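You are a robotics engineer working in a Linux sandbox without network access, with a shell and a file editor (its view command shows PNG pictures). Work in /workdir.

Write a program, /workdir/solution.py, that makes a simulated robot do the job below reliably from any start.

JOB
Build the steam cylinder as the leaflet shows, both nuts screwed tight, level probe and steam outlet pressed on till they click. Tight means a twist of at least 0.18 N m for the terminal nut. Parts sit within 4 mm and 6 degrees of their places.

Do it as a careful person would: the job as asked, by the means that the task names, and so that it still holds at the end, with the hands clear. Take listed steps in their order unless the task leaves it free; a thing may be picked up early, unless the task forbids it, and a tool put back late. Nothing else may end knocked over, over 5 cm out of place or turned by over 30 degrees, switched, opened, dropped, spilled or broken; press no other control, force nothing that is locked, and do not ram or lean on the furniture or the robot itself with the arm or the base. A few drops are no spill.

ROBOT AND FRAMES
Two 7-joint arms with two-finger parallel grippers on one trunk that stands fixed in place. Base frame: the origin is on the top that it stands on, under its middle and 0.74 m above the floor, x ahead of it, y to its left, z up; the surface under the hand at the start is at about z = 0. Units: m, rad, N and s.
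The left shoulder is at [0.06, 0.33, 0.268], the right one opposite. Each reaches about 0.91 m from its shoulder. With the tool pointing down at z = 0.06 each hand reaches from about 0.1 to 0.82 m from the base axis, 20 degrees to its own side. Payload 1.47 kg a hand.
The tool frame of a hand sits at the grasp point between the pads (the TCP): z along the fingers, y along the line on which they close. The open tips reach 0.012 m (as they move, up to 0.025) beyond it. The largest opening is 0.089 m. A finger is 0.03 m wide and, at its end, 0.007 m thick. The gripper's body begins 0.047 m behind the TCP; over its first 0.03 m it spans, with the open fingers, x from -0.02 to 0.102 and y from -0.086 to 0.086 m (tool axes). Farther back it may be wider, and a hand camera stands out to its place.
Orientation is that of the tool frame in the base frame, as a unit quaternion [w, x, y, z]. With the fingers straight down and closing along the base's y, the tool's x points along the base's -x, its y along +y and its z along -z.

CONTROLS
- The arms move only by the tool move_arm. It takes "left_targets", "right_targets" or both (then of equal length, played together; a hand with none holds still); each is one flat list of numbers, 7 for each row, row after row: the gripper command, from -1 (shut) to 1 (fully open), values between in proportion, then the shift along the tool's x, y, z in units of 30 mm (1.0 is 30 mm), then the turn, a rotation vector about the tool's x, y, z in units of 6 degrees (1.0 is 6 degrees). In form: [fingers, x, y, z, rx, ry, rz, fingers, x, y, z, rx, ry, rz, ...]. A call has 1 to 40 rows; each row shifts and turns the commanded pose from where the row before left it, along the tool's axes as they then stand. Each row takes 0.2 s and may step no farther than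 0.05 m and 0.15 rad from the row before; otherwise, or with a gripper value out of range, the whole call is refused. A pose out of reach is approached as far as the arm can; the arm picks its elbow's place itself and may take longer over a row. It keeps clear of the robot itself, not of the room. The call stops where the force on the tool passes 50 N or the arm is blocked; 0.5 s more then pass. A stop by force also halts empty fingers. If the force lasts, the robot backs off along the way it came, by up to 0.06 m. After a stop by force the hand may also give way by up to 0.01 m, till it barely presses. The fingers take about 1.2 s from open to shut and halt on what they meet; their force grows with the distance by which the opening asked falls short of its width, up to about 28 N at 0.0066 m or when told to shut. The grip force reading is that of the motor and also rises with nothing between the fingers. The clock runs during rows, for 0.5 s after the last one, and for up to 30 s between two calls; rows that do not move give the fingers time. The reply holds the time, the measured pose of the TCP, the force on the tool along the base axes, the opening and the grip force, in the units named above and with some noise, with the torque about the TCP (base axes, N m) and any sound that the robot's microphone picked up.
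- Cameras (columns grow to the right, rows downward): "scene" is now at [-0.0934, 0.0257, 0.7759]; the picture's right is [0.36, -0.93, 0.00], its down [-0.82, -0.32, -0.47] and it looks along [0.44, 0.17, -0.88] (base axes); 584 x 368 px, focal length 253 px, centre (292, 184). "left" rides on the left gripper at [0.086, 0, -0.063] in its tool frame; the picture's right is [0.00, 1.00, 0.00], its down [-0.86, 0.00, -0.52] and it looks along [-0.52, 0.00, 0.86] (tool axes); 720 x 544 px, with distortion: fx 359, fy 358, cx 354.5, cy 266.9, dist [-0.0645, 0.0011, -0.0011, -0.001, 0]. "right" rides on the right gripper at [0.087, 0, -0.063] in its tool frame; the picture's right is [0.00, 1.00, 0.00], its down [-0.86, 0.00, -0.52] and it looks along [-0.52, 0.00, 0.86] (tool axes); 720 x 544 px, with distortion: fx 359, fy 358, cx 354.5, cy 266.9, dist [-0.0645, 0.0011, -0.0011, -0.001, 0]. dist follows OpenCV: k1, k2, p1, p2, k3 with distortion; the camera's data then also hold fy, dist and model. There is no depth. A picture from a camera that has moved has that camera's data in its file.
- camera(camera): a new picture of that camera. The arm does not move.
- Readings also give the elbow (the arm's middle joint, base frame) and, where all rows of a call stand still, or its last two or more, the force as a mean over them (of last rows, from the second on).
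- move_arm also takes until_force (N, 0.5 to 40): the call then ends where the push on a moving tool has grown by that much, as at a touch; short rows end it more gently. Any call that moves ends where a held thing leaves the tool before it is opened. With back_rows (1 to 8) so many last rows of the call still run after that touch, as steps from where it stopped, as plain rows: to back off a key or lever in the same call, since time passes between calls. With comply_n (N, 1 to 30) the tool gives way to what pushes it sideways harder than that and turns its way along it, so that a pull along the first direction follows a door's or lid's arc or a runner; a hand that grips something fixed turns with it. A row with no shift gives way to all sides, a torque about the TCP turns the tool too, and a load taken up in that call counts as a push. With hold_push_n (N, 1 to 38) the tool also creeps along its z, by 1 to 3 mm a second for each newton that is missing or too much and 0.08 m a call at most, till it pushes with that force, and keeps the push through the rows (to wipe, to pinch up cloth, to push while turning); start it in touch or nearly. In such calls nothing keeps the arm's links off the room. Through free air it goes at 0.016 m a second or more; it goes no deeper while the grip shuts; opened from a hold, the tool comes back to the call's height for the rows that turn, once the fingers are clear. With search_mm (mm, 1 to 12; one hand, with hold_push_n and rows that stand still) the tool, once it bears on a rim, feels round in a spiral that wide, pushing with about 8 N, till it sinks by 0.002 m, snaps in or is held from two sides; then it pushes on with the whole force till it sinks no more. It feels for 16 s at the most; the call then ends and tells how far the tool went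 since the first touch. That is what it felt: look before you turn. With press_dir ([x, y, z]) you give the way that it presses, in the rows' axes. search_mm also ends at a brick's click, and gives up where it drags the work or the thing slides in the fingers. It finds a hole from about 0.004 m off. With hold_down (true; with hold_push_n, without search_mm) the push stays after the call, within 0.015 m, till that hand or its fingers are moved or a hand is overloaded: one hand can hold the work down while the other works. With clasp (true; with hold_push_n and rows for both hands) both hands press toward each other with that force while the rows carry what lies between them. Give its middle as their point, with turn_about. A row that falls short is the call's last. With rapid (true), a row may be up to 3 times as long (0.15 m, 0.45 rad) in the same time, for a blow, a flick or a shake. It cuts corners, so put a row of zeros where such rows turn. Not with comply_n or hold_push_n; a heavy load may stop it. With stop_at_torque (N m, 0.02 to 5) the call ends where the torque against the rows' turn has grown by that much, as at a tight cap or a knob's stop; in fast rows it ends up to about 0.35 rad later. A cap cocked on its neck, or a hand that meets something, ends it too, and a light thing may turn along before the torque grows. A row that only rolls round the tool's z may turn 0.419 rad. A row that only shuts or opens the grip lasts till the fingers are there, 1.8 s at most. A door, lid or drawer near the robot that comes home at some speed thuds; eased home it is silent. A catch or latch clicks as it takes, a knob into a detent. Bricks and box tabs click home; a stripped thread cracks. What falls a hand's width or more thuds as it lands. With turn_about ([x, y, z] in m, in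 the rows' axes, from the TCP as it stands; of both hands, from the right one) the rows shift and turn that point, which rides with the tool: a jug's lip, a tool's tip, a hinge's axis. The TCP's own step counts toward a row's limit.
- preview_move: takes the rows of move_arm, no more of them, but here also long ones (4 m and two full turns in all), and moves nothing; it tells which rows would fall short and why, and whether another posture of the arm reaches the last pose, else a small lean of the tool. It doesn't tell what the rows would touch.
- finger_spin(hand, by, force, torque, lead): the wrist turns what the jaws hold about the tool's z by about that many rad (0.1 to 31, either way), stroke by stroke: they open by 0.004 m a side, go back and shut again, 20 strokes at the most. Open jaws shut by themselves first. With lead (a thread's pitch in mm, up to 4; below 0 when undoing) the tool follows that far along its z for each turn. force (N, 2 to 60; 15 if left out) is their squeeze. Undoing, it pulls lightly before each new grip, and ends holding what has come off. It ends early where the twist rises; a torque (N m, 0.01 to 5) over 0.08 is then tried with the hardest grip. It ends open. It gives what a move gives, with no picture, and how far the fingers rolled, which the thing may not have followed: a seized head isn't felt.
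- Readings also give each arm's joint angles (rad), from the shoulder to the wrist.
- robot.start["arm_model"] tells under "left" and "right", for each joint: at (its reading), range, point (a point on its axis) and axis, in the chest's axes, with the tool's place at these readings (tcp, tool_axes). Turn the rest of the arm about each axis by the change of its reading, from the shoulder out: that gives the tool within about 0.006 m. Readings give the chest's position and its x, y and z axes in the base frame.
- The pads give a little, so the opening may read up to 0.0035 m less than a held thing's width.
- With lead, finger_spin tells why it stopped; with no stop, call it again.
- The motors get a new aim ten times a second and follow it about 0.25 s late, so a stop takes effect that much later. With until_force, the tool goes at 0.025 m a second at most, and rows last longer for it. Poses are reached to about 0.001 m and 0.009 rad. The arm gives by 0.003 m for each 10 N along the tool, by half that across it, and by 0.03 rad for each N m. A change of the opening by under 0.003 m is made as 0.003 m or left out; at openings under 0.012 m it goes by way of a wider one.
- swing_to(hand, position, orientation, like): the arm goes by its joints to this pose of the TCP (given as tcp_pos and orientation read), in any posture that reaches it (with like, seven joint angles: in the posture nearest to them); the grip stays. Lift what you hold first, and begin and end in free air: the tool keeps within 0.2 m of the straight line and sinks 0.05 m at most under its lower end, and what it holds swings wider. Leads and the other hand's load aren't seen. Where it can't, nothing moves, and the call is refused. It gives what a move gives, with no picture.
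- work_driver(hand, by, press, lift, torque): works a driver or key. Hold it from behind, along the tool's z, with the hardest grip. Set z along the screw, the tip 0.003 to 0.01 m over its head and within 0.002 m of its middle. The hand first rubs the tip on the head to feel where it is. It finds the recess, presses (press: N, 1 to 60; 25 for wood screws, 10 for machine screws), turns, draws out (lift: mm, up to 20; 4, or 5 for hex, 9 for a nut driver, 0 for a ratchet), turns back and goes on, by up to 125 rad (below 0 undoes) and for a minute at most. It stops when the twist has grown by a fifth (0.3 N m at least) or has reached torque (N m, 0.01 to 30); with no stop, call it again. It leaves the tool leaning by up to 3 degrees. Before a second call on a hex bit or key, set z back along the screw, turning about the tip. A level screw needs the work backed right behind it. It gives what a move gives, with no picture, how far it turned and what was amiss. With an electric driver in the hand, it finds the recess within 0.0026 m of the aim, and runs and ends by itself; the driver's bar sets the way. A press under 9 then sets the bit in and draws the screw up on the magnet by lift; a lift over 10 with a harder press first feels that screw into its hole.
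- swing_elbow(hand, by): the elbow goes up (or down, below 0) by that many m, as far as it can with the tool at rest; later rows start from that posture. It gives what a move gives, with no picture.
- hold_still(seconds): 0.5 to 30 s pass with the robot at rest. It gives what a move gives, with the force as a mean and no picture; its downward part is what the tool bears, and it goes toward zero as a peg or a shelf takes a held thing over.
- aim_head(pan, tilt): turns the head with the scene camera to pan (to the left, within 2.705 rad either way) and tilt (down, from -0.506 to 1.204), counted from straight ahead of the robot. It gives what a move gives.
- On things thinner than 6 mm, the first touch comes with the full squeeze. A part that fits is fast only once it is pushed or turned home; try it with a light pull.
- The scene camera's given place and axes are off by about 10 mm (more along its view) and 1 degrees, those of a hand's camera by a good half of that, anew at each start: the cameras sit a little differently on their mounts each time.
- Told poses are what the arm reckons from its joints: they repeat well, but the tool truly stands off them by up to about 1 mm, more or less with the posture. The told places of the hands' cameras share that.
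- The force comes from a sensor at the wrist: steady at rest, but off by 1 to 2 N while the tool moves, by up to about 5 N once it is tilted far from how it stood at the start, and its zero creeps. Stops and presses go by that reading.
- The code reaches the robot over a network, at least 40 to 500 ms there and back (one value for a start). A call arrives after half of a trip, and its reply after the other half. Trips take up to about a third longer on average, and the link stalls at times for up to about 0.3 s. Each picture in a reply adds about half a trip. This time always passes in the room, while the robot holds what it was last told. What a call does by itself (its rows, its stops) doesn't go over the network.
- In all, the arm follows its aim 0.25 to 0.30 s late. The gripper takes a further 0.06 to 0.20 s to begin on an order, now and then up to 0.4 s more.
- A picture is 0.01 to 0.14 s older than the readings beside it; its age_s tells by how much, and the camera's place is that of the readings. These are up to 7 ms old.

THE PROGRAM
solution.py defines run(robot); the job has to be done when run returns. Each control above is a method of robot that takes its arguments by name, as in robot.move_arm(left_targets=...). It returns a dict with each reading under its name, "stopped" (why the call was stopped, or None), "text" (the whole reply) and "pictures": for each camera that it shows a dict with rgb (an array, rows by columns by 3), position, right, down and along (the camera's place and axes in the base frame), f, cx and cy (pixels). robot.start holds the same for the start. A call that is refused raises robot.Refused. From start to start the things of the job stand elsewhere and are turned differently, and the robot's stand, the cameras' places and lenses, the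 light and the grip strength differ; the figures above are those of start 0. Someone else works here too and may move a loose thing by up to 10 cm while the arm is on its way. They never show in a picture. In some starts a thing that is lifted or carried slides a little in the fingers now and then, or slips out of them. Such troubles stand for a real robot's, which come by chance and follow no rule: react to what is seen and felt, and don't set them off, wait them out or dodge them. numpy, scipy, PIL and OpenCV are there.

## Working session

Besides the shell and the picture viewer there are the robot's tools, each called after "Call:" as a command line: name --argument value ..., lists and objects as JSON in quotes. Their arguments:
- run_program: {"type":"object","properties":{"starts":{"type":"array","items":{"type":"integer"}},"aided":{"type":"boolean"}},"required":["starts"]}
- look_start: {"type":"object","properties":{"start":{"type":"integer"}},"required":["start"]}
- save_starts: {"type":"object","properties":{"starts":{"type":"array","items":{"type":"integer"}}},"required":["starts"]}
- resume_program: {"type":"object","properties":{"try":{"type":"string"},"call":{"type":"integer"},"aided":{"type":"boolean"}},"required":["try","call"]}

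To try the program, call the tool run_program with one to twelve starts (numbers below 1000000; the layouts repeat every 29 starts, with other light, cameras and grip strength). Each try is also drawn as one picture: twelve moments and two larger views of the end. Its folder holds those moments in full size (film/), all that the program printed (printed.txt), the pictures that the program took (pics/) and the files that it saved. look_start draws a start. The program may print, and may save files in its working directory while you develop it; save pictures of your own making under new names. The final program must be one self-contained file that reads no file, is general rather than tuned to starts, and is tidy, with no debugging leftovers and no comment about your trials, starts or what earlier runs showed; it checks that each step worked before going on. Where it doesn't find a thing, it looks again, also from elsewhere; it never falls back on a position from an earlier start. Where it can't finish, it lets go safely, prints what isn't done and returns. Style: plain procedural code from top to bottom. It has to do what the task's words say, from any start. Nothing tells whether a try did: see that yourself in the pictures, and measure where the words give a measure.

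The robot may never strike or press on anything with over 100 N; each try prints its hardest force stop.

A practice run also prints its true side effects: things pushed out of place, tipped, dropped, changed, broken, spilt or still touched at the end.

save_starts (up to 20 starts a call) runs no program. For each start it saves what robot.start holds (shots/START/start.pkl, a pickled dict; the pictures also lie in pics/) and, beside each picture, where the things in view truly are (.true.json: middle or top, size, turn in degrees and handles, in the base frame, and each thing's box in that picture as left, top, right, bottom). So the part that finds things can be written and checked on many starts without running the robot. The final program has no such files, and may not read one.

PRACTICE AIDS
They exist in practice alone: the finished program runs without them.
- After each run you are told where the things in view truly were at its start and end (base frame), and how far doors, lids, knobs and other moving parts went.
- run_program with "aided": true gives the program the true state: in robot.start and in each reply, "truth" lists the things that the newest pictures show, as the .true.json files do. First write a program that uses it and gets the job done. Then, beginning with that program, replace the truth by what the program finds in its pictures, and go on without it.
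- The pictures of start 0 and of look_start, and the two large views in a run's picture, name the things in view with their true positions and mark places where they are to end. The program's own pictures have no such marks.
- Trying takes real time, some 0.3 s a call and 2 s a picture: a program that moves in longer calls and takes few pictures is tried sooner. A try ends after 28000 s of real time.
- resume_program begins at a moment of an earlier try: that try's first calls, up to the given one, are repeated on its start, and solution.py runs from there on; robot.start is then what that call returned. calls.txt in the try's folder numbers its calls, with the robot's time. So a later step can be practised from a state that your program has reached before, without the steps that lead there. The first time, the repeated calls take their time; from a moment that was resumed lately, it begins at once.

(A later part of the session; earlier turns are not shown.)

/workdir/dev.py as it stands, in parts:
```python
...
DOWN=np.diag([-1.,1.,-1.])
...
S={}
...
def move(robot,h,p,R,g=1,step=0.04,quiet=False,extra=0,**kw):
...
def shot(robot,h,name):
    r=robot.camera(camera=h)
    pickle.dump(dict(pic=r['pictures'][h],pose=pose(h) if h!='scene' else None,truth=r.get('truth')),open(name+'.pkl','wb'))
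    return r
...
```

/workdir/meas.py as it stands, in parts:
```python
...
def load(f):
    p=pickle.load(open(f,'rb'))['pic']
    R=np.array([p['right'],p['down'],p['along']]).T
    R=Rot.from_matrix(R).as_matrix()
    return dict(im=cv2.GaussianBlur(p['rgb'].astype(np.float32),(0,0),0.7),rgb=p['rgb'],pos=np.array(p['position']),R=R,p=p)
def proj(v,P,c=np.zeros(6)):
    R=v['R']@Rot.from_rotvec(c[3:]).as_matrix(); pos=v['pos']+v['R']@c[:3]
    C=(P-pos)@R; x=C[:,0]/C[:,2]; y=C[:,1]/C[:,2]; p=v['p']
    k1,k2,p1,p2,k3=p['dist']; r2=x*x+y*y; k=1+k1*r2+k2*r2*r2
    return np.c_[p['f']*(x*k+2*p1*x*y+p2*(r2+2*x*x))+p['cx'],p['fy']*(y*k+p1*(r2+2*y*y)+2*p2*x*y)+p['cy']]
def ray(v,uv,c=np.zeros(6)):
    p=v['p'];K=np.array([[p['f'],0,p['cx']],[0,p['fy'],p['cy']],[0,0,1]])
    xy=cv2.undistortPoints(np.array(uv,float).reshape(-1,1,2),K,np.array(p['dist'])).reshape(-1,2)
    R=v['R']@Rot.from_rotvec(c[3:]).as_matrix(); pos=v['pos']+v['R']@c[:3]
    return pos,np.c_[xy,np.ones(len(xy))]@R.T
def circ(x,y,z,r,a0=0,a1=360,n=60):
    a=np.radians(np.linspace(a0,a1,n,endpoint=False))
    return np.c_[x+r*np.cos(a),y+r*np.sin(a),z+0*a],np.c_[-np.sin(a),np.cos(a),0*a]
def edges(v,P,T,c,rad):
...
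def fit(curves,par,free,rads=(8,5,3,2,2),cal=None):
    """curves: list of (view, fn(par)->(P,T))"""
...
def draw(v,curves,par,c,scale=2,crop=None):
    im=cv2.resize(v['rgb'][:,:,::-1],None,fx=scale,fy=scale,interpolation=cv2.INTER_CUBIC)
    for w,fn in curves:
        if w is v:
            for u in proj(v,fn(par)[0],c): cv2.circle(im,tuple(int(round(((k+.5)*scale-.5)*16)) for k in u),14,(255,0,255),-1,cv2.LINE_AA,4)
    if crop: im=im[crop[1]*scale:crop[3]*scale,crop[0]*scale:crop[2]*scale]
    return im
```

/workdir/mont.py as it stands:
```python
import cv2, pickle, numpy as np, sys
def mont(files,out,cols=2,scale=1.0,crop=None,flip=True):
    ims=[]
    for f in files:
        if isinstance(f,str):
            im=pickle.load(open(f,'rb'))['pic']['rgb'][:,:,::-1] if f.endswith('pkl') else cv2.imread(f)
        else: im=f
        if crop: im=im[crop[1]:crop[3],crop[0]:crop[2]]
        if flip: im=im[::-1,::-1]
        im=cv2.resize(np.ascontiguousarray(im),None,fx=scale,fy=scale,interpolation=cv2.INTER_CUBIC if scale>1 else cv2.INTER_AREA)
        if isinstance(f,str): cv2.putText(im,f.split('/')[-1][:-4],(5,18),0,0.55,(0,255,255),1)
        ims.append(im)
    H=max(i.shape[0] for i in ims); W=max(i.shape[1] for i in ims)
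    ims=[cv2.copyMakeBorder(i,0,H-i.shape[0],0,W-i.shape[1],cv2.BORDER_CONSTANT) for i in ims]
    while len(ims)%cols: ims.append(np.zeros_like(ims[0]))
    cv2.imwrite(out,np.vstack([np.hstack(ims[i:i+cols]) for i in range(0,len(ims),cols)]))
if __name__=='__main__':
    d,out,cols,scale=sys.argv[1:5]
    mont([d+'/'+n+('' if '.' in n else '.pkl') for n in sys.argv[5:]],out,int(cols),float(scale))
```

View /workdir/v/a.png

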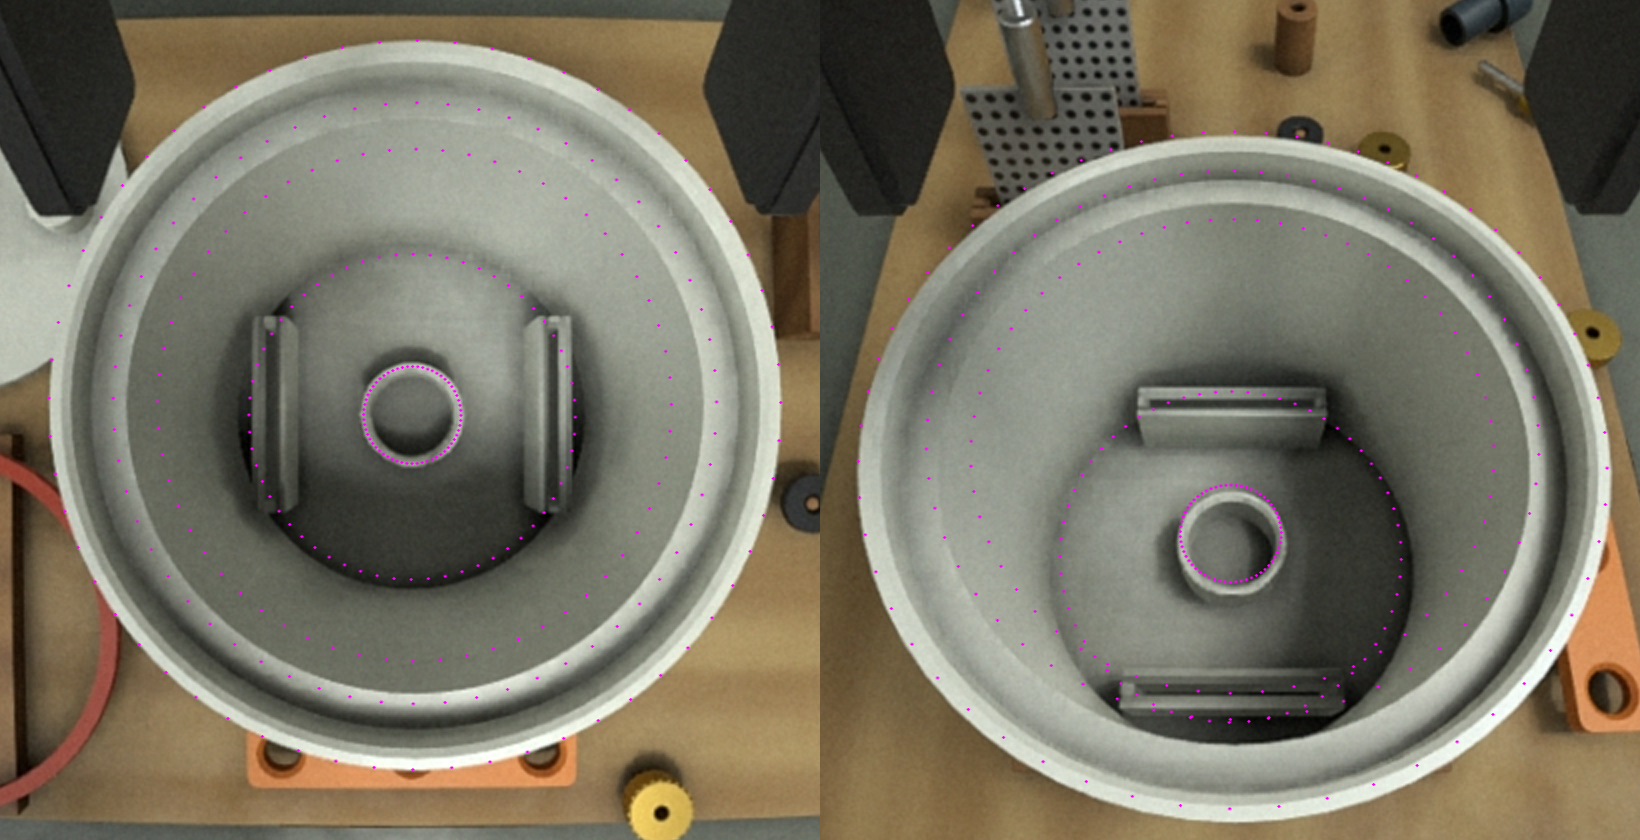

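```bash
cd /workdir; cat > m1.py <<'E'
from meas import *
from mont import mont
V={n:load('runs/005_start0/'+n+'.pkl') for n in 'shell0 shell1 shell2 shell3 lid0 lid1 gas0 gas1 bar1'.split()}
par=dict(sx=.355,sy=.18,zr=.149,Ro=.0805,Ri=.0765,gx=.27,gy=.37,zg=.027,go=.0755,gi=.0675,lx=.44,ly=.37,zl=.018,lr=.0755,zs=.034,so=.020,si=.016, zf=.022,fr=.07,zle=.135,ler=.07)
cv=[]
for n in ['shell0','shell1','shell2']:
    cv.append((V[n],lambda q:circ(q['sx'],q['sy'],q['zr'],q['Ro'])))
cv.append((V['gas0'],lambda q:circ(q['gx'],q['gy'],q['zg'],q['go'])))
cv.append((V['gas1'],lambda q:circ(q['gx'],q['gy'],q['zg'],q['go'],-100,100)))
cv.append((V['lid0'],lambda q:circ(q['lx'],q['ly'],q['zl'],q['lr'])))
cv.append((V['lid1'],lambda q:circ(q['lx'],q['ly'],q['zl'],q['lr'],-100,100)))
c=np.zeros(6)
for n in V: print(n,V[n]['pos'],V[n]['p']['age_s'])
mont([draw(V[n],cv,par,c,1,(100,60,620,500)) for n in ['shell0','shell1','shell2','gas0','gas1','lid0']],'v/a.png',3)
E
python3 m1.py
```

```text
shell0 [0.3552 0.1815 0.3096] 0.046
shell1 [0.2877 0.1802 0.295 ] 0.022
shell2 [0.3554 0.2487 0.2946] 0.034
shell3 [0.228  0.309  0.2449] 0.026
lid0 [0.4254 0.3693 0.1905] 0.017
lid1 [0.3006 0.3713 0.1175] 0.028
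gas0 [0.2266 0.3707 0.1846] 0.04
gas1 [0.1589 0.3706 0.1434] 0.043
bar1 [0.111  0.1823 0.1333] 0.021
```

View /workdir/v/a.png

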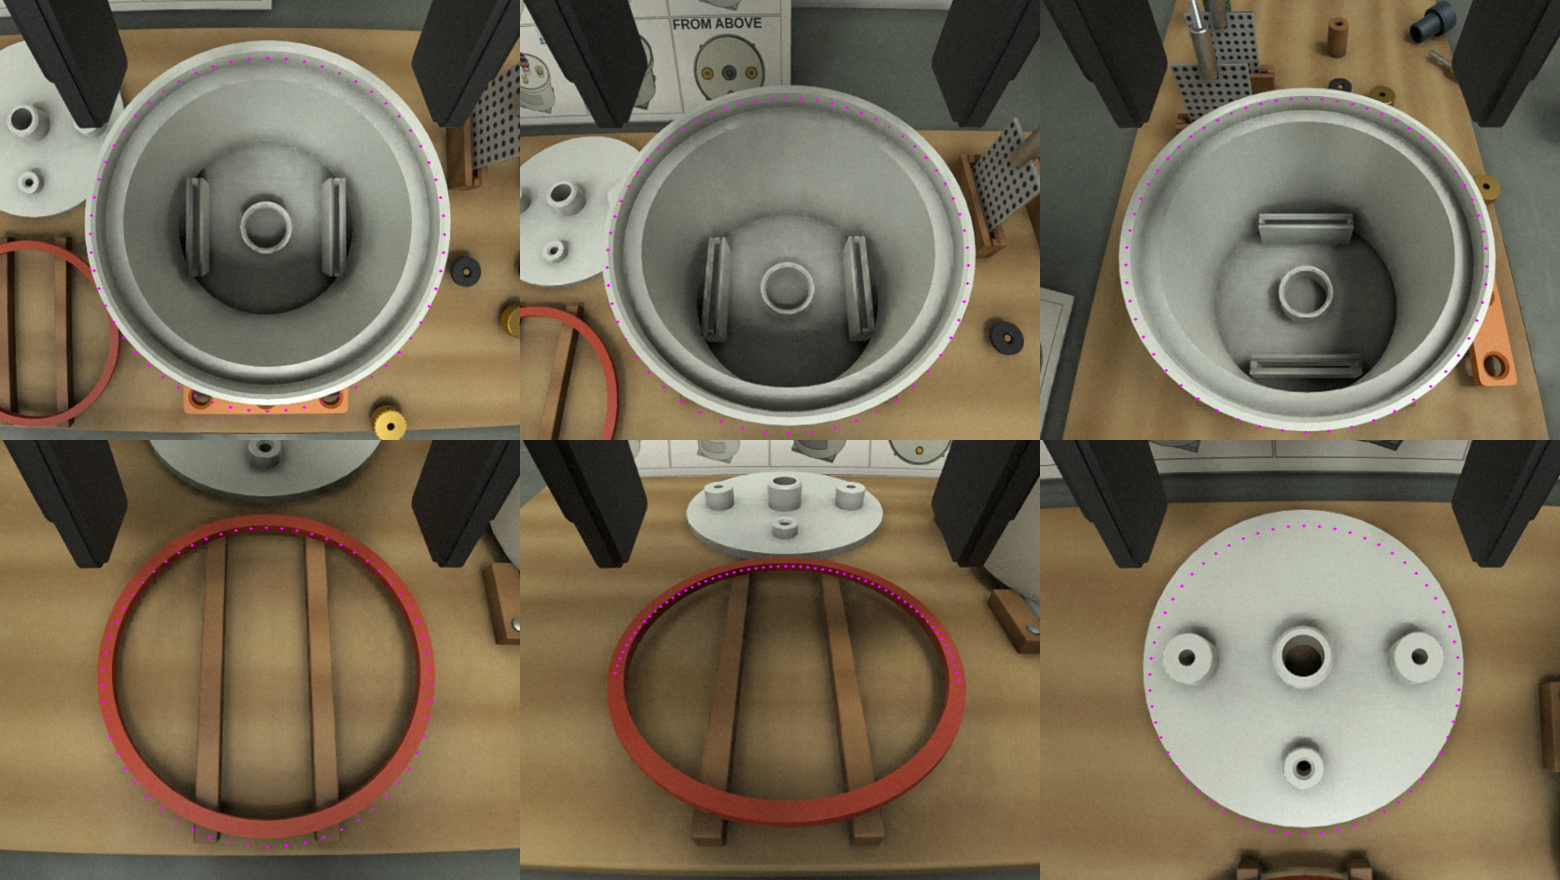

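```bash
cd /workdir; cat > m1.py <<'E'
from meas import *
from mont import mont
V={n:load('runs/005_start0/'+n+'.pkl') for n in 'shell0 shell1 shell2 shell3 lid0 lid1 gas0 gas1 bar1'.split()}
par=dict(sx=.355,sy=.18,zr=.149,Ro=.0805,Ri=.0765,gx=.27,gy=.37,zg=.027,go=.0755,gi=.0675,lx=.44,ly=.37,zl=.018,lr=.0755,zs=.034,so=.020,si=.016, zf=.022,fr=.07,zle=.135,ler=.07)
cv=[]
for n in ['shell0','shell1','shell2']:
    cv.append((V[n],lambda q:circ(q['sx'],q['sy'],q['zr'],q['Ro'])))
cv.append((V['gas0'],lambda q:circ(q['gx'],q['gy'],q['zg'],q['go'])))
cv.append((V['gas1'],lambda q:circ(q['gx'],q['gy'],q['zg'],q['go'],-100,100)))
cv.append((V['lid0'],lambda q:circ(q['lx'],q['ly'],q['zl'],q['lr'])))
cv.append((V['lid1'],lambda q:circ(q['lx'],q['ly'],q['zl'],q['lr'],-100,100)))
for k in [0,1,2,3,5]:
    # single view: position of the circle with zero calibration
    v,fn=cv[k]; nm={0:'sx sy zr',1:'sx sy zr',2:'sx sy zr',3:'gx gy zg',5:'lx ly zl'}[k].split()
    q=dict(par); d=v['R']@np.array([0,.005,-.004])
    for a,b in zip(nm,d): q[a]+=b
    q,_=fit([cv[k]],q,nm,rads=(8,5,3,2),cal=np.zeros(6))
    print('   in cam axes',np.round(v['R'].T@np.array([q[a]-par[a] for a in nm])*1000,2))
E
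python3 m1.py
```

```text
med res 0.078 cal [0. 0. 0. 0. 0. 0.]
{'sx': 360.45, 'sy': 179.92, 'zr': 154.34}
   in cam axes [-0.1   5.47 -5.33]
med res 0.203 cal [0. 0. 0. 0. 0. 0.]
{'sx': 358.04, 'sy': 179.61, 'zr': 155.71}
   in cam axes [-0.33  5.56 -4.84]
med res 0.187 cal [0. 0. 0. 0. 0. 0.]
{'sx': 354.69, 'sy': 179.13, 'zr': 156.18}
   in cam axes [-0.32  3.82 -6.14]
med res 0.179 cal [0. 0. 0. 0. 0. 0.]
{'gx': 274.32, 'gy': 370.38, 'zg': 32.33}
   in cam axes [ 0.38  5.53 -4.05]
med res 0.138 cal [0. 0. 0. 0. 0. 0.]
{'lx': 445.27, 'ly': 370.56, 'zl': 24.41}
   in cam axes [ 0.58  5.82 -5.92]
```

```bash
cd /workdir; cat >> meas.py <<'E'
def fit2(curves,par,free,c0,rads=(5,3,2,2),sig=0.0007,fixcal=False,nu0=None):
    par=dict(par); c=np.array(c0,float); views=[]
    for v,_ in curves:
        if not any(v is w for w in views): views.append(v)
    idx=[[i for i,w in enumerate(views) if w is v][0] for v,_ in curves]
    nu=np.array([v.get('nu',np.zeros(6)) for v in views]); nf=len(free)
    for rad in rads:
        obs=[edges(v,*fn(par),c+nu[i],rad) for (v,fn),i in zip(curves,idx)]
        def res(x,split=False):
            q=dict(par); q.update(zip(free,x[:nf]/1000)); cc=c if fixcal else x[nf:nf+6]/1000; n_=x[nf+6:].reshape(-1,6)/1000
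            L=[((proj(v,fn(q)[0],cc+n_[i])-e)*n).sum(1)[ok] for (v,fn),(e,n,ok),i in zip(curves,obs,idx)]
            if split: return L
            s=max(.4,rad/5); r=np.concatenate(L); r=np.sign(r)*s*np.sqrt(np.log1p((r/s)**2))
            return np.concatenate([r,cc*30,(n_/np.r_[[sig]*3,[.0015]*3]).ravel()*1.0])
        x0=np.r_[[par[k] for k in free],c,nu.ravel()]*1000
        r=least_squares(res,x0,max_nfev=15)
        par.update(zip(free,r.x[:nf]/1000)); c=c if fixcal else r.x[nf:nf+6]/1000; nu=r.x[nf+6:].reshape(-1,6)/1000
    for v,n in zip(views,nu): v['nu']=n
    print('res',[round(float(np.median(abs(a))),2) if len(a) else None for a in res(r.x,True)],'\ncal',(c*1000).round(2),'\nnu',(nu[:,:3]*1000).round(1).tolist()); print({k:round(float(par[k])*1000,2) for k in free})
    return par,c
def line(a,b,n=15):
    a=np.array(a,float);b=np.array(b,float);t=np.linspace(0.05,.95,n)[:,None]
    return a+(b-a)*t,np.tile((b-a)/np.linalg.norm(b-a),(n,1))
def tri(obs,c):
    A=np.zeros((3,3));b=np.zeros(3)
    for v,uv in obs:
        o,d=ray(v,uv,c+v.get('nu',0)); d=d[0]/np.linalg.norm(d[0]); M=np.eye(3)-np.outer(d,d); A+=M; b+=M@o
    return np.linalg.solve(A,b)
E
cat > m1.py <<'E'
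from meas import *
from mont import mont
V={n:load('runs/005_start0/'+n+'.pkl') for n in 'shell0 shell1 shell2 shell3 lid0 lid1 gas0 gas1 bar1'.split()}
par=dict(sx=.355,sy=.18,zr=.149,Ro=.0805,Ri=.0765,gx=.27,gy=.37,zg=.027,go=.0755,gi=.0675,lx=.44,ly=.37,zl=.018,lr=.0755,zs=.034,so=.019,si=.016, zf=.022,fr=.07,zle=.135,ler=.07,
  zb=.030,rb=.012,rh=.004,yb=.052,zc=.036,rc=.012,rci=.0095,zp=.026,rp=.009,xp=.05,rpi=.003,zlb=.012,sz=.042,sl=.036,sw=.0055,syy=.052,sg=.002)
cv=[]
for n in ['shell0','shell1','shell2']:
    cv.append((V[n],lambda q:circ(q['sx'],q['sy'],q['zr'],q['Ro'])))
cv.append((V['shell3'],lambda q:circ(q['sx'],q['sy'],q['zr'],q['Ro'],-120,30)))
cv.append((V['gas0'],lambda q:circ(q['gx'],q['gy'],q['zg'],q['go'])))
cv.append((V['gas1'],lambda q:circ(q['gx'],q['gy'],q['zg'],q['go'],-100,100)))
cv.append((V['lid0'],lambda q:circ(q['lx'],q['ly'],q['zl'],q['lr'])))
cv.append((V['lid1'],lambda q:circ(q['lx'],q['ly'],q['zl'],q['lr'],-100,100)))
c=np.array([0,-.0055,.0053,0,0,0])
par,c=fit2(cv,par,['zl'],c,rads=(6,4,2))
for n in ['shell0','shell1','shell2']:
    cv.append((V[n],lambda q:circ(q['sx'],q['sy'],q['zr'],q['Ri'])))
    cv.append((V[n],lambda q:circ(q['sx'],q['sy'],q['zs'],q['so'])))
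    cv.append((V[n],lambda q:circ(q['sx'],q['sy'],q['zle'],q['ler'])))
    cv.append((V[n],lambda q:circ(q['sx'],q['sy'],q['zf'],q['fr'])))
cv.append((V['gas0'],lambda q:circ(q['gx'],q['gy'],q['zg'],q['gi'])))
for n in ['lid0','lid1']:
    for s in (1,-1):
        cv.append((V[n],lambda q,s=s:circ(q['lx'],q['ly']+s*q['yb'],q['zb'],q['rb'],n=30)))
        cv.append((V[n],lambda q,s=s:circ(q['lx'],q['ly']+s*q['yb'],q['zb'],q['rh'],n=20)))
    cv.append((V[n],lambda q:circ(q['lx'],q['ly'],q['zc'],q['rci'],n=30)))
    cv.append((V[n],lambda q:circ(q['lx']-q['xp'],q['ly'],q['zp'],q['rp'],n=30)))
par,c=fit2(cv,par,'zl Ri zs so zle ler zf fr gi yb zb rb rh zc rci zp rp xp'.split(),c,rads=(4,3,2))
pickle.dump((V,par,c),open('m1.pkl','wb'))
mont([draw(V[n],cv,par,c+V[n]['nu'],2,(150,60,560,480)) for n in ['shell1','shell2','lid0','lid1']],'v/a.png',2)
E
time python3 m1.py
```

```text
res [0.11, 0.16, 0.15, 0.2, 0.14, 0.14, 0.16, 0.17] 
cal [ 0.39 -6.76  5.17 -9.25 -2.71 -1.13] 
nu [[0.2, -0.4, 0.2], [0.4, -0.5, -0.0], [0.4, 1.1, 1.2], [0.1, 0.2, 0.0], [-0.2, -0.5, -0.9], [0.1, 0.5, -0.6], [-0.3, -0.7, 0.4], [-0.5, 0.3, -0.3]]
{'zl': 18.47}
res [0.1, 0.23, 0.19, 0.2, 0.17, 0.14, 0.18, 0.19, 0.13, 0.19, 0.15, 0.32, 0.8, 0.18, 0.16, 0.39, 0.92, 0.22, 0.15, 0.21, 0.15, 0.49, 0.18, 0.41, 0.25, 0.12, 0.34, 0.65, 0.21, 0.52, 0.36, 0.15, 0.35] 
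cal [ 0.63 -6.63  5.16 -8.88 -3.95  0.46] 
nu [[0.2, -0.4, 0.2], [0.4, -0.4, -0.1], [0.3, 1.0, 1.2], [0.1, 0.2, 0.0], [-0.2, -0.5, -0.9], [0.1, 0.5, -0.6], [-0.2, -0.7, 0.3], [-0.6, 0.3, -0.2]]
{'zl': 18.53, 'Ri': 75.63, 'zs': 43.61, 'so': 18.79, 'zle': 137.2, 'ler': 67.78, 'zf': 24.16, 'fr': 67.87, 'gi': 68.79, 'yb': 50.01, 'zb': 32.38, 'rb': 10.81, 'rh': 3.48, 'zc': 36.53, 'rci': 8.82, 'zp': 25.93, 'rp': 8.74, 'xp': 47.97}
real	0m8.098s
user	0m13.304s
sys	0m0.160s
```

View /workdir/v/a.png

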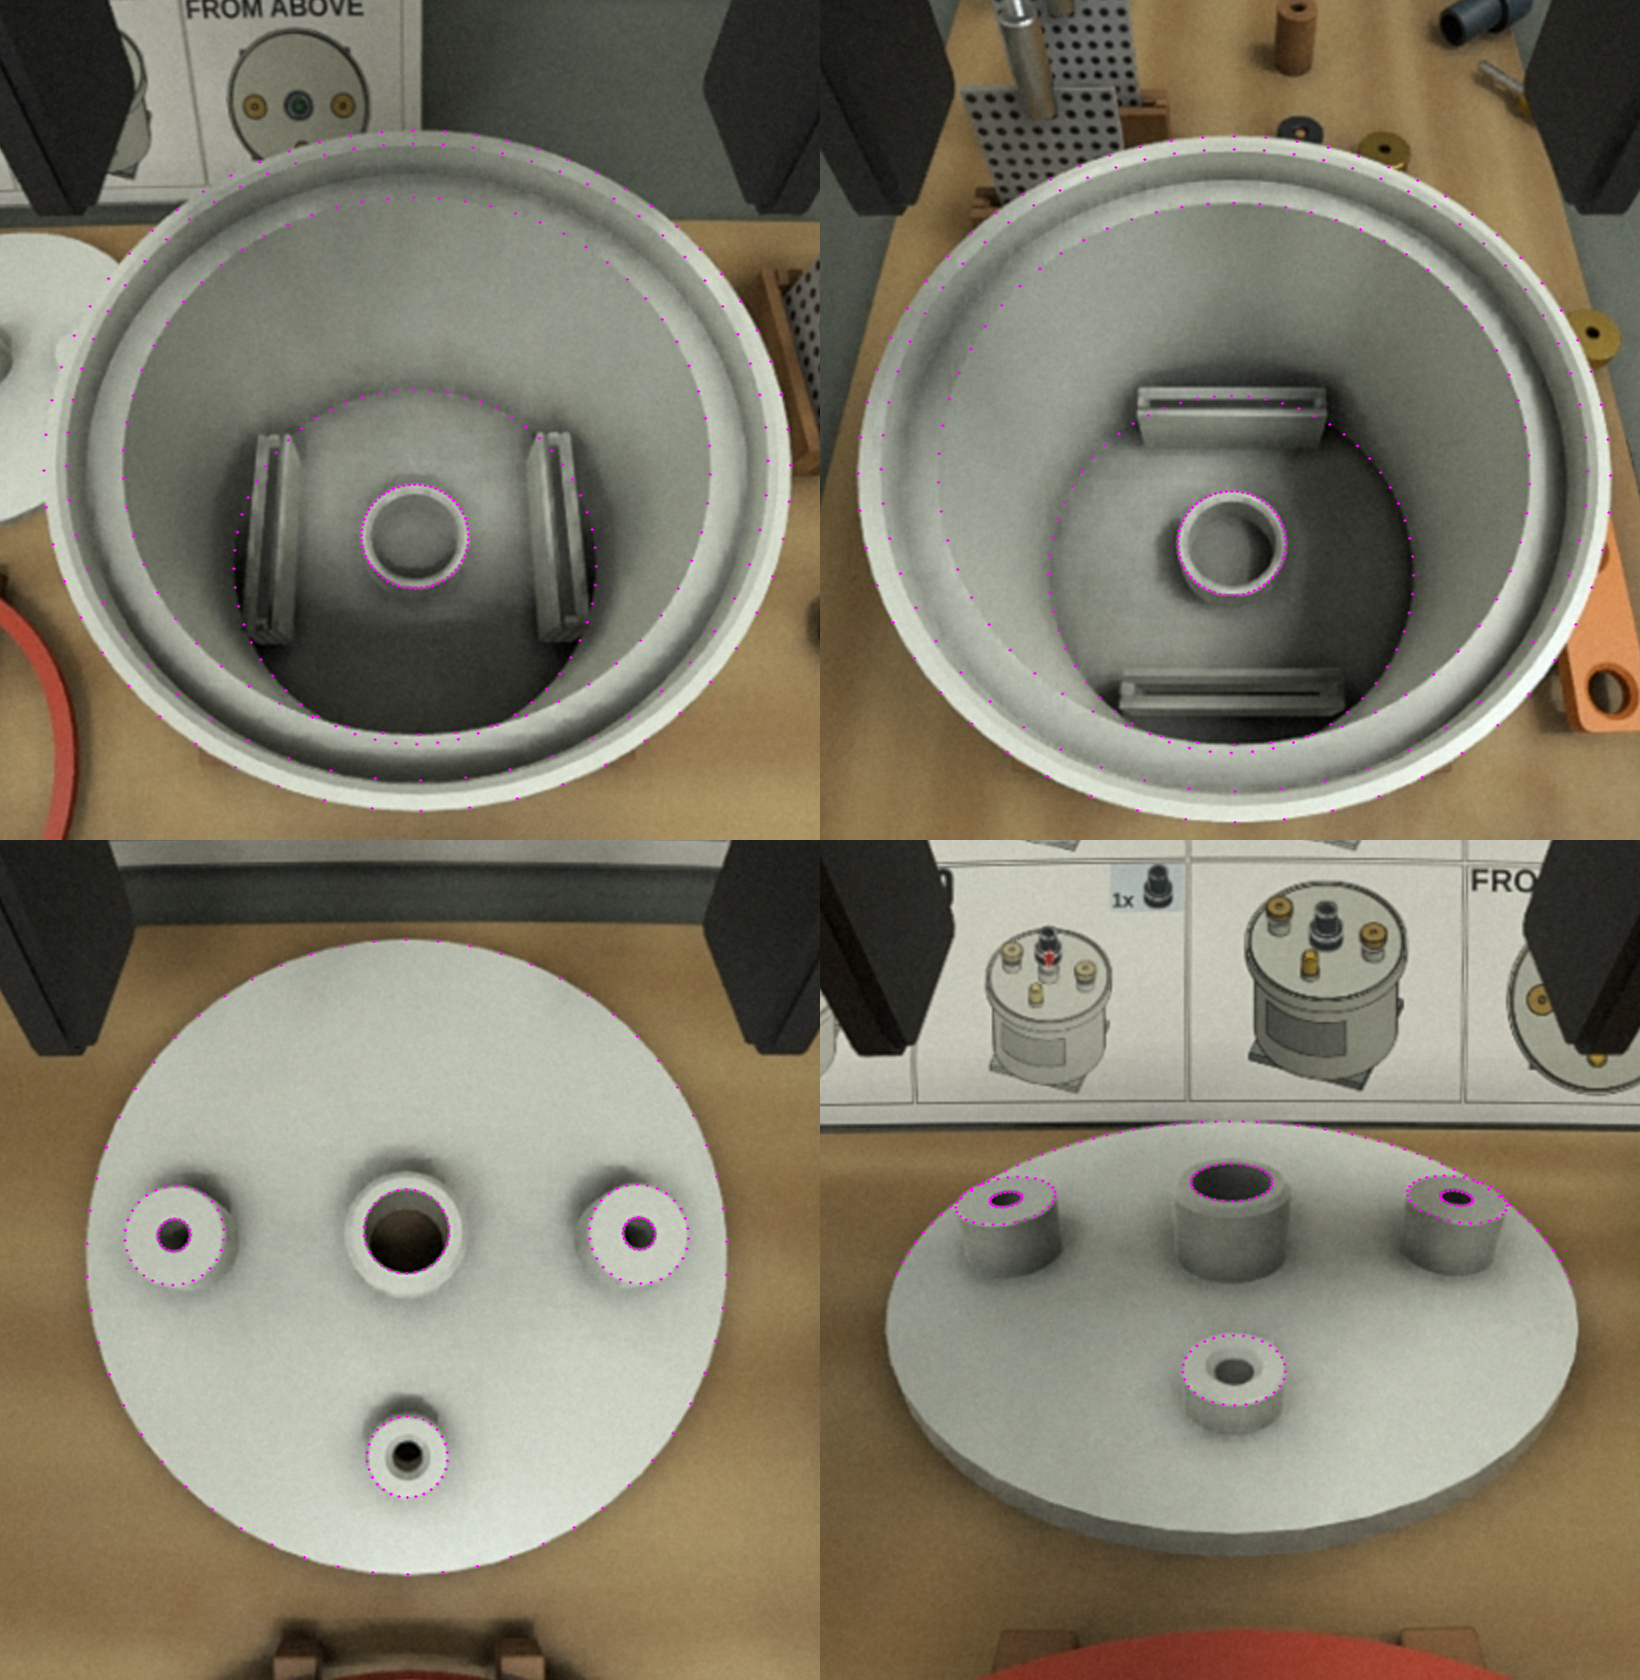

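```bash
cd /workdir; cat >> meas.py <<'E'
def sil(v,o,ax,r,h0,h1,side,n=12):
    o=np.array(o,float);ax=np.array(ax,float); w=v['pos']-o; w=w-ax*(w@ax); d=np.linalg.norm(w); w/=d
    t=np.cross(ax,w); k=r/d; p=o+r*(k*w+side*np.sqrt(1-k*k)*t)
    return line(p+ax*h0,p+ax*h1,n)
def ring(v,o,ax,r,h,a0=0,a1=360,n=30):
    "angle 0 faces the camera"
    o=np.array(o,float);ax=np.array(ax,float); w=v['pos']-o; w=w-ax*(w@ax); w/=np.linalg.norm(w); t=np.cross(ax,w)
    a=np.radians(np.linspace(a0,a1,n,endpoint=False))[:,None]
    return o+h*ax+r*(np.cos(a)*w+np.sin(a)*t),-np.sin(a)*w+np.cos(a)*t
def axis(yaw,tilt): return np.array([np.cos(yaw)*np.sin(tilt),np.sin(yaw)*np.sin(tilt),np.cos(tilt)])
E
cat > m2.py <<'E'
from meas import *
from mont import mont
V={n:load('runs/005_start0/'+n+'.pkl') for n in 'el0 el1 el2 str wash probe probe2'.split()}
F=lambda x,y:(719-(x%864)/1.2,543-(y%653)/1.2)
pts=[('el0',F(1235,598),(.32,.02,.0255)),('el0',F(1342,598),(.32,-.04,.0255)),('wash',F(1124,326),(.32,.02,.0255)),('wash',F(1292,325),(.32,-.04,.0255)),('wash',F(1246,408),(.278,-.028,.026)),
('el2',F(1125,1073),(.32,.02,.0255)),('el2',F(1121,1140),(.32,-.04,.0255)),('el2',F(1052,1140),(.278,-.028,.026)),('el2',F(1449,1139),(.457,-.158,.12)),('str',F(430,227),(.457,-.158,.12)),('el0',F(1565,300),(.457,-.158,.12)),('el1',F(681,944),(.457,-.158,.12)),('probe2',F(1282,808),(.32,.02,.0255)),('probe',F(280,777),(.32,-.04,.0255))]
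r=least_squares(lambda x:np.concatenate([(proj(V[n],np.array([P]),x/1000)[0]-uv) for n,uv,P in pts]+[x*.03]),np.zeros(6)); c=r.x/1000; print(r.x.round(1),r.fun.round(1))
par=dict(wr=.012,wz=.026,wh=.004,nx=.278,ny=-.028,nr=.013,nh=.003,nz=.016,sx=.457,sy=-.158,sr=.015,sp=.0065,sz=.1,cz=.128,cr=.007,st=.003,e1=.018,e2=-.047,t1=-.015,t2=.015,ex=.43,hx=.32,hy=-.11,hz=.048,hr=.01,
 px=.197,py=-.082,pz=.02,pyaw=np.radians(131),ptilt=np.radians(90),pr=.008,pp=.003,ph=.008,ox=.209,oy=-.143,oz=.027,oyaw=np.radians(34),otilt=np.radians(101),oR=.016,or_=.011,oh=0.0,oi=.0127)
Z=(0,0,1.);cv=[]
def add(ns,fn):
    for n in ns.split(): cv.append((V[n],lambda q,v=V[n]:fn(v,q)))
for y in (.02,-.04):
    add('el0 el2 wash probe2',lambda v,q,y=y:ring(v,(.32,y,0),Z,q['wr'],q['wz'],90,270))
add('wash el2 probe2',lambda v,q:ring(v,(q['nx'],q['ny'],0),Z,q['nh'],.026,n=16))
for s in (1,-1):
    add('wash el2 probe2',lambda v,q,s=s:sil(v,(q['nx'],q['ny'],0),Z,q['nr'],.017,.025,s,5))
    add('el0 el1 el2 str',lambda v,q,s=s:sil(v,(q['sx'],q['sy'],0),Z,q['sr'],.02,.095,s))
    add('el0 el1 el2 str',lambda v,q,s=s:sil(v,(q['sx'],q['sy'],0),Z,q['sp'],.106,.118,s,5))
    for k in '12':
        add('el0 el1 el2',lambda v,q,s=s,k=k:sil(v,(q['ex'],q['e'+k],.092),axis(np.pi/2,-q['t'+k]),q['st'],.045,.078,s))
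        add('el1 el2',lambda v,q,s=s,k=k:sil(v,(q['ex'],q['e'+k],.092),axis(np.pi/2,-q['t'+k]),q['cr'],.008,.033,s))
add('el0 el1 el2 str',lambda v,q:ring(v,(q['sx'],q['sy'],0),Z,q['sr'],q['sz'],95,135,8))
add('el0 el1 el2 str',lambda v,q:ring(v,(q['sx'],q['sy'],0),Z,q['sr'],q['sz'],225,265,8))
for k in '12': add('el0 el1 el2',lambda v,q,k=k:ring(v,(q['ex'],q['e'+k],.092),axis(np.pi/2,-q['t'+k]),q['cr'],q['cz']-.092,-90,90,10))
add('el0 el2 wash probe',lambda v,q:ring(v,(q['hx'],q['hy'],0),Z,q['hr'],q['hz']))
par,c=fit2(cv,par,'wr nx ny nr nh sx sy sr sp sz cz cr st t1 t2 hx hy hr'.split(),c,rads=(4,3,2,2))
pickle.dump((V,par,c),open('m2.pkl','wb'))
for n in ('probe','probe2'): V[n].setdefault('nu',np.zeros(6))
T=lambda a,b,n1='probe',n2='probe2':(tri([(V[n1],F(*a)),(V[n2],F(*b))],c)*1000).round(1)
print('pin tip',T((408,971),(1306,975)),'neck',T((325,1025),(1213,972)),'cap end',T((268,1069),(1148,970)))
print('outlet mouth',T((586,1018),(1396,1081)),'spout',T((483,928),(1394,980)))
print('plate corners',T((38,346),(1236,1024),'str','el2'),T((158,283),(1340,1007),'str','el2'))
mont([draw(V[n],cv,par,c+V[n]['nu'],2,(100,120,500,400)) for n in ['el1','el2','str','wash']],'v/a.png',2)
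V,par,c=pickle.load(open('m1.pkl','rb'))
G=lambda x,y:(559-(x%820)/2,479-(y%840)/2)
T=lambda a,b:(tri([(V['shell1'],G(*a)),(V['shell2'],G(*b))],c)*1000).round(1)
print('slot',T((544,433),(1138,412)),T((571,433),(1139,389)),T((553,641),(1326,412)),T((588,641),(1325,389)))
E
time python3 m2.py
```

```text
[-3.4  9.3 10.6  4.   2.1  8.2] [-1.3  0.1 -0.9  0.2 -1.  -0.1  0.1  0.3 -0.2 -0.8  1.3 -0.9  1.8  0.1
  0.6  0.6  2.4 -0.8 -0.5  1.7 -1.5 -0.2  0.4  2.1 -0.  -0.7 -1.1 -1.1
 -0.1  0.3  0.3  0.1  0.1  0.2]
res [0.26, 0.09, 0.11, 0.16, 0.24, 0.18, 0.14, 0.18, 0.13, 0.32, 0.22, 0.31, 1.23, 1.07, 0.05, 0.32, 0.14, 0.19, 0.51, 0.14, 0.41, 0.09, 0.33, 0.2, 1.91, 0.21, 0.38, 0.22, 0.38, None, 0.19, 0.43, 0.78, 1.43, 1.7, 0.13, 0.27, 0.14, 0.54, 0.61, 0.12, 0.55, 0.22, 0.25, 1.6, 0.76, 0.15, 0.48, 0.26, 1.27, 0.47, 0.22, 0.35, 0.16, 1.12, 0.18, 0.42, 0.29, 0.72, 0.29, 0.5, 0.83, 0.37, 0.34, 0.68, 0.27, 0.24, 0.25, 0.34, 0.22, 0.24] 
cal [-2.88  7.83 11.41 -1.43 -1.18  6.78] 
nu [[-0.5, -0.7, 0.2], [1.1, -0.1, -0.2], [-0.2, 0.6, 0.0], [0.2, 0.2, -0.1], [-0.0, -0.0, -0.2], [-0.4, -0.1, 0.1], [-0.3, 0.1, 0.1]]
{'wr': 11.73, 'nx': 278.31, 'ny': -27.89, 'nr': 12.44, 'nh': 3.19, 'sx': 456.81, 'sy': -157.92, 'sr': 15.15, 'sp': 6.39, 'sz': 96.49, 'cz': 129.04, 'cr': 6.89, 'st': 0.96, 't1': 11.2, 't2': 20.56, 'hx': 319.93, 'hy': -109.83, 'hr': 10.97}
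pin tip [ 214.9 -102.9   19.9] neck [194.7 -76.6  18.6] cap end [178.1 -62.1  21.3]
outlet mouth [ 190.8 -155.8   31.5] spout [ 229.9 -128.9   24. ]
plate corners [400.4 -47.  100.2] [459.9 -47.3  98.4]
slot [389.5 133.2  51.4] [389.7 123.2  50.7] [318.5 134.1  49.5] [318.3 122.5  46.6]
real	0m23.113s
user	0m29.105s
sys	0m0.152s
```

View /workdir/v/a.png

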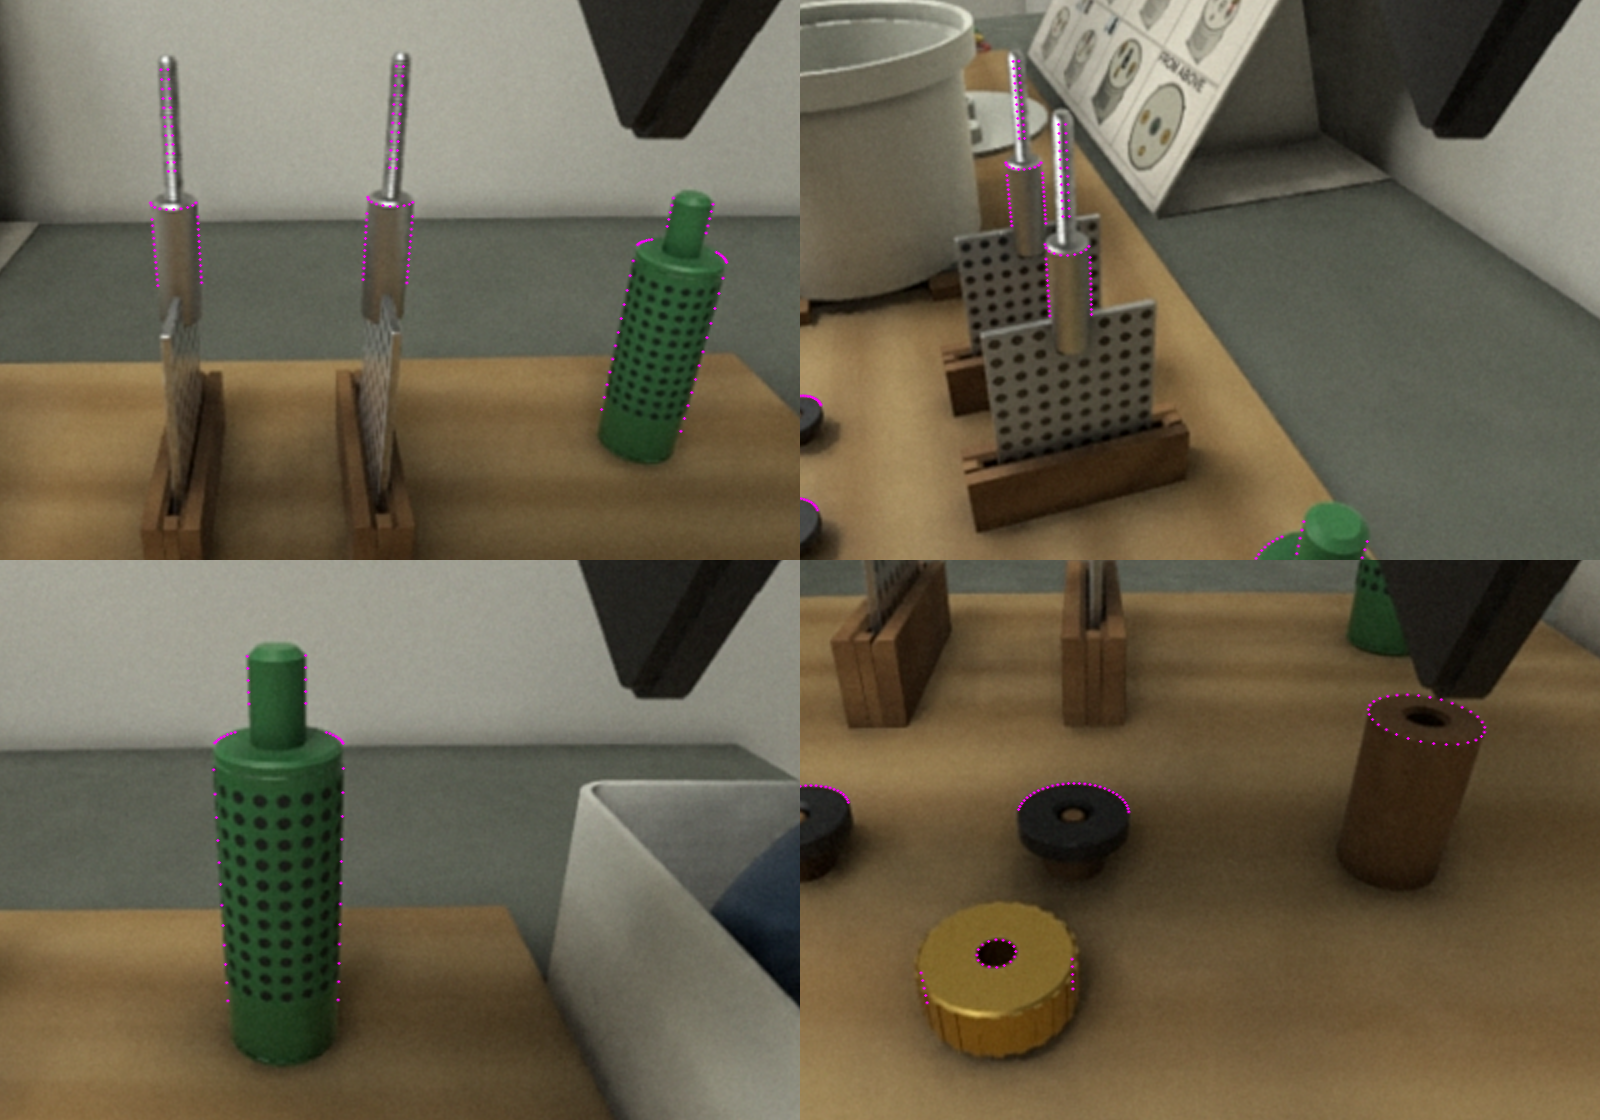

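```bash
cd /workdir
cat > solution.py <<'E'
import sys; sys.path.insert(0,'/workdir')
from dev import *
def run(robot):
    S['r']=robot.start
    R='right'
    def rows(*rw,**kw):
        S['r']=robot.move_arm(right_targets=[float(x) for r in rw for x in r],**kw); r=S['r']
        print(rw[0],len(rw),r['right_tcp_pos'],r['right_orientation'],r['right_gripper_width'],r['right_grasp_force'],r['right_wrist_force'],r['time_s'])
    move(robot,R,[0.355,0.0,0.25],DOWN)
    for i in range(2): rows([1,0,0,0,0,0,0])
    for i in range(4): rows([1,0.01,0,0,0,0,0])
    for i in range(4): rows([1,-0.01,0,0,0,0,0])
    for i in range(2): rows([1,0,1,0,0,0,0]);rows([1,0,-1,0,0,0,0])
    for i in range(3): move(robot,R,[0.355,0.0,0.25],DOWN)
    for g in [.5,0,-.5,-.7,-.8,-.9,-1,-.8,-.5]:
        rows([g,0,0,0,0,0,0]); shot(robot,R,'g%.1f'%g)
    print(robot.hold_still(seconds=1)['right_tcp_pos'])
    r=robot.preview_move(right_targets=[1,6,-11,3,0,0,0]); print(r)
    r=robot.preview_move(right_targets=[1,3,0,0,0,0,0, 1,0,0,0,0,10,0, 1,0,0,0,0,10,0]); print(r)
    r=robot.preview_move(right_targets=[1,3,0,0,0,0,0]); print(r)
    print(robot.start['truth'][:1] if isinstance(robot.start['truth'],list) else list(robot.start['truth']))
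E
```

```text
(no output)
```

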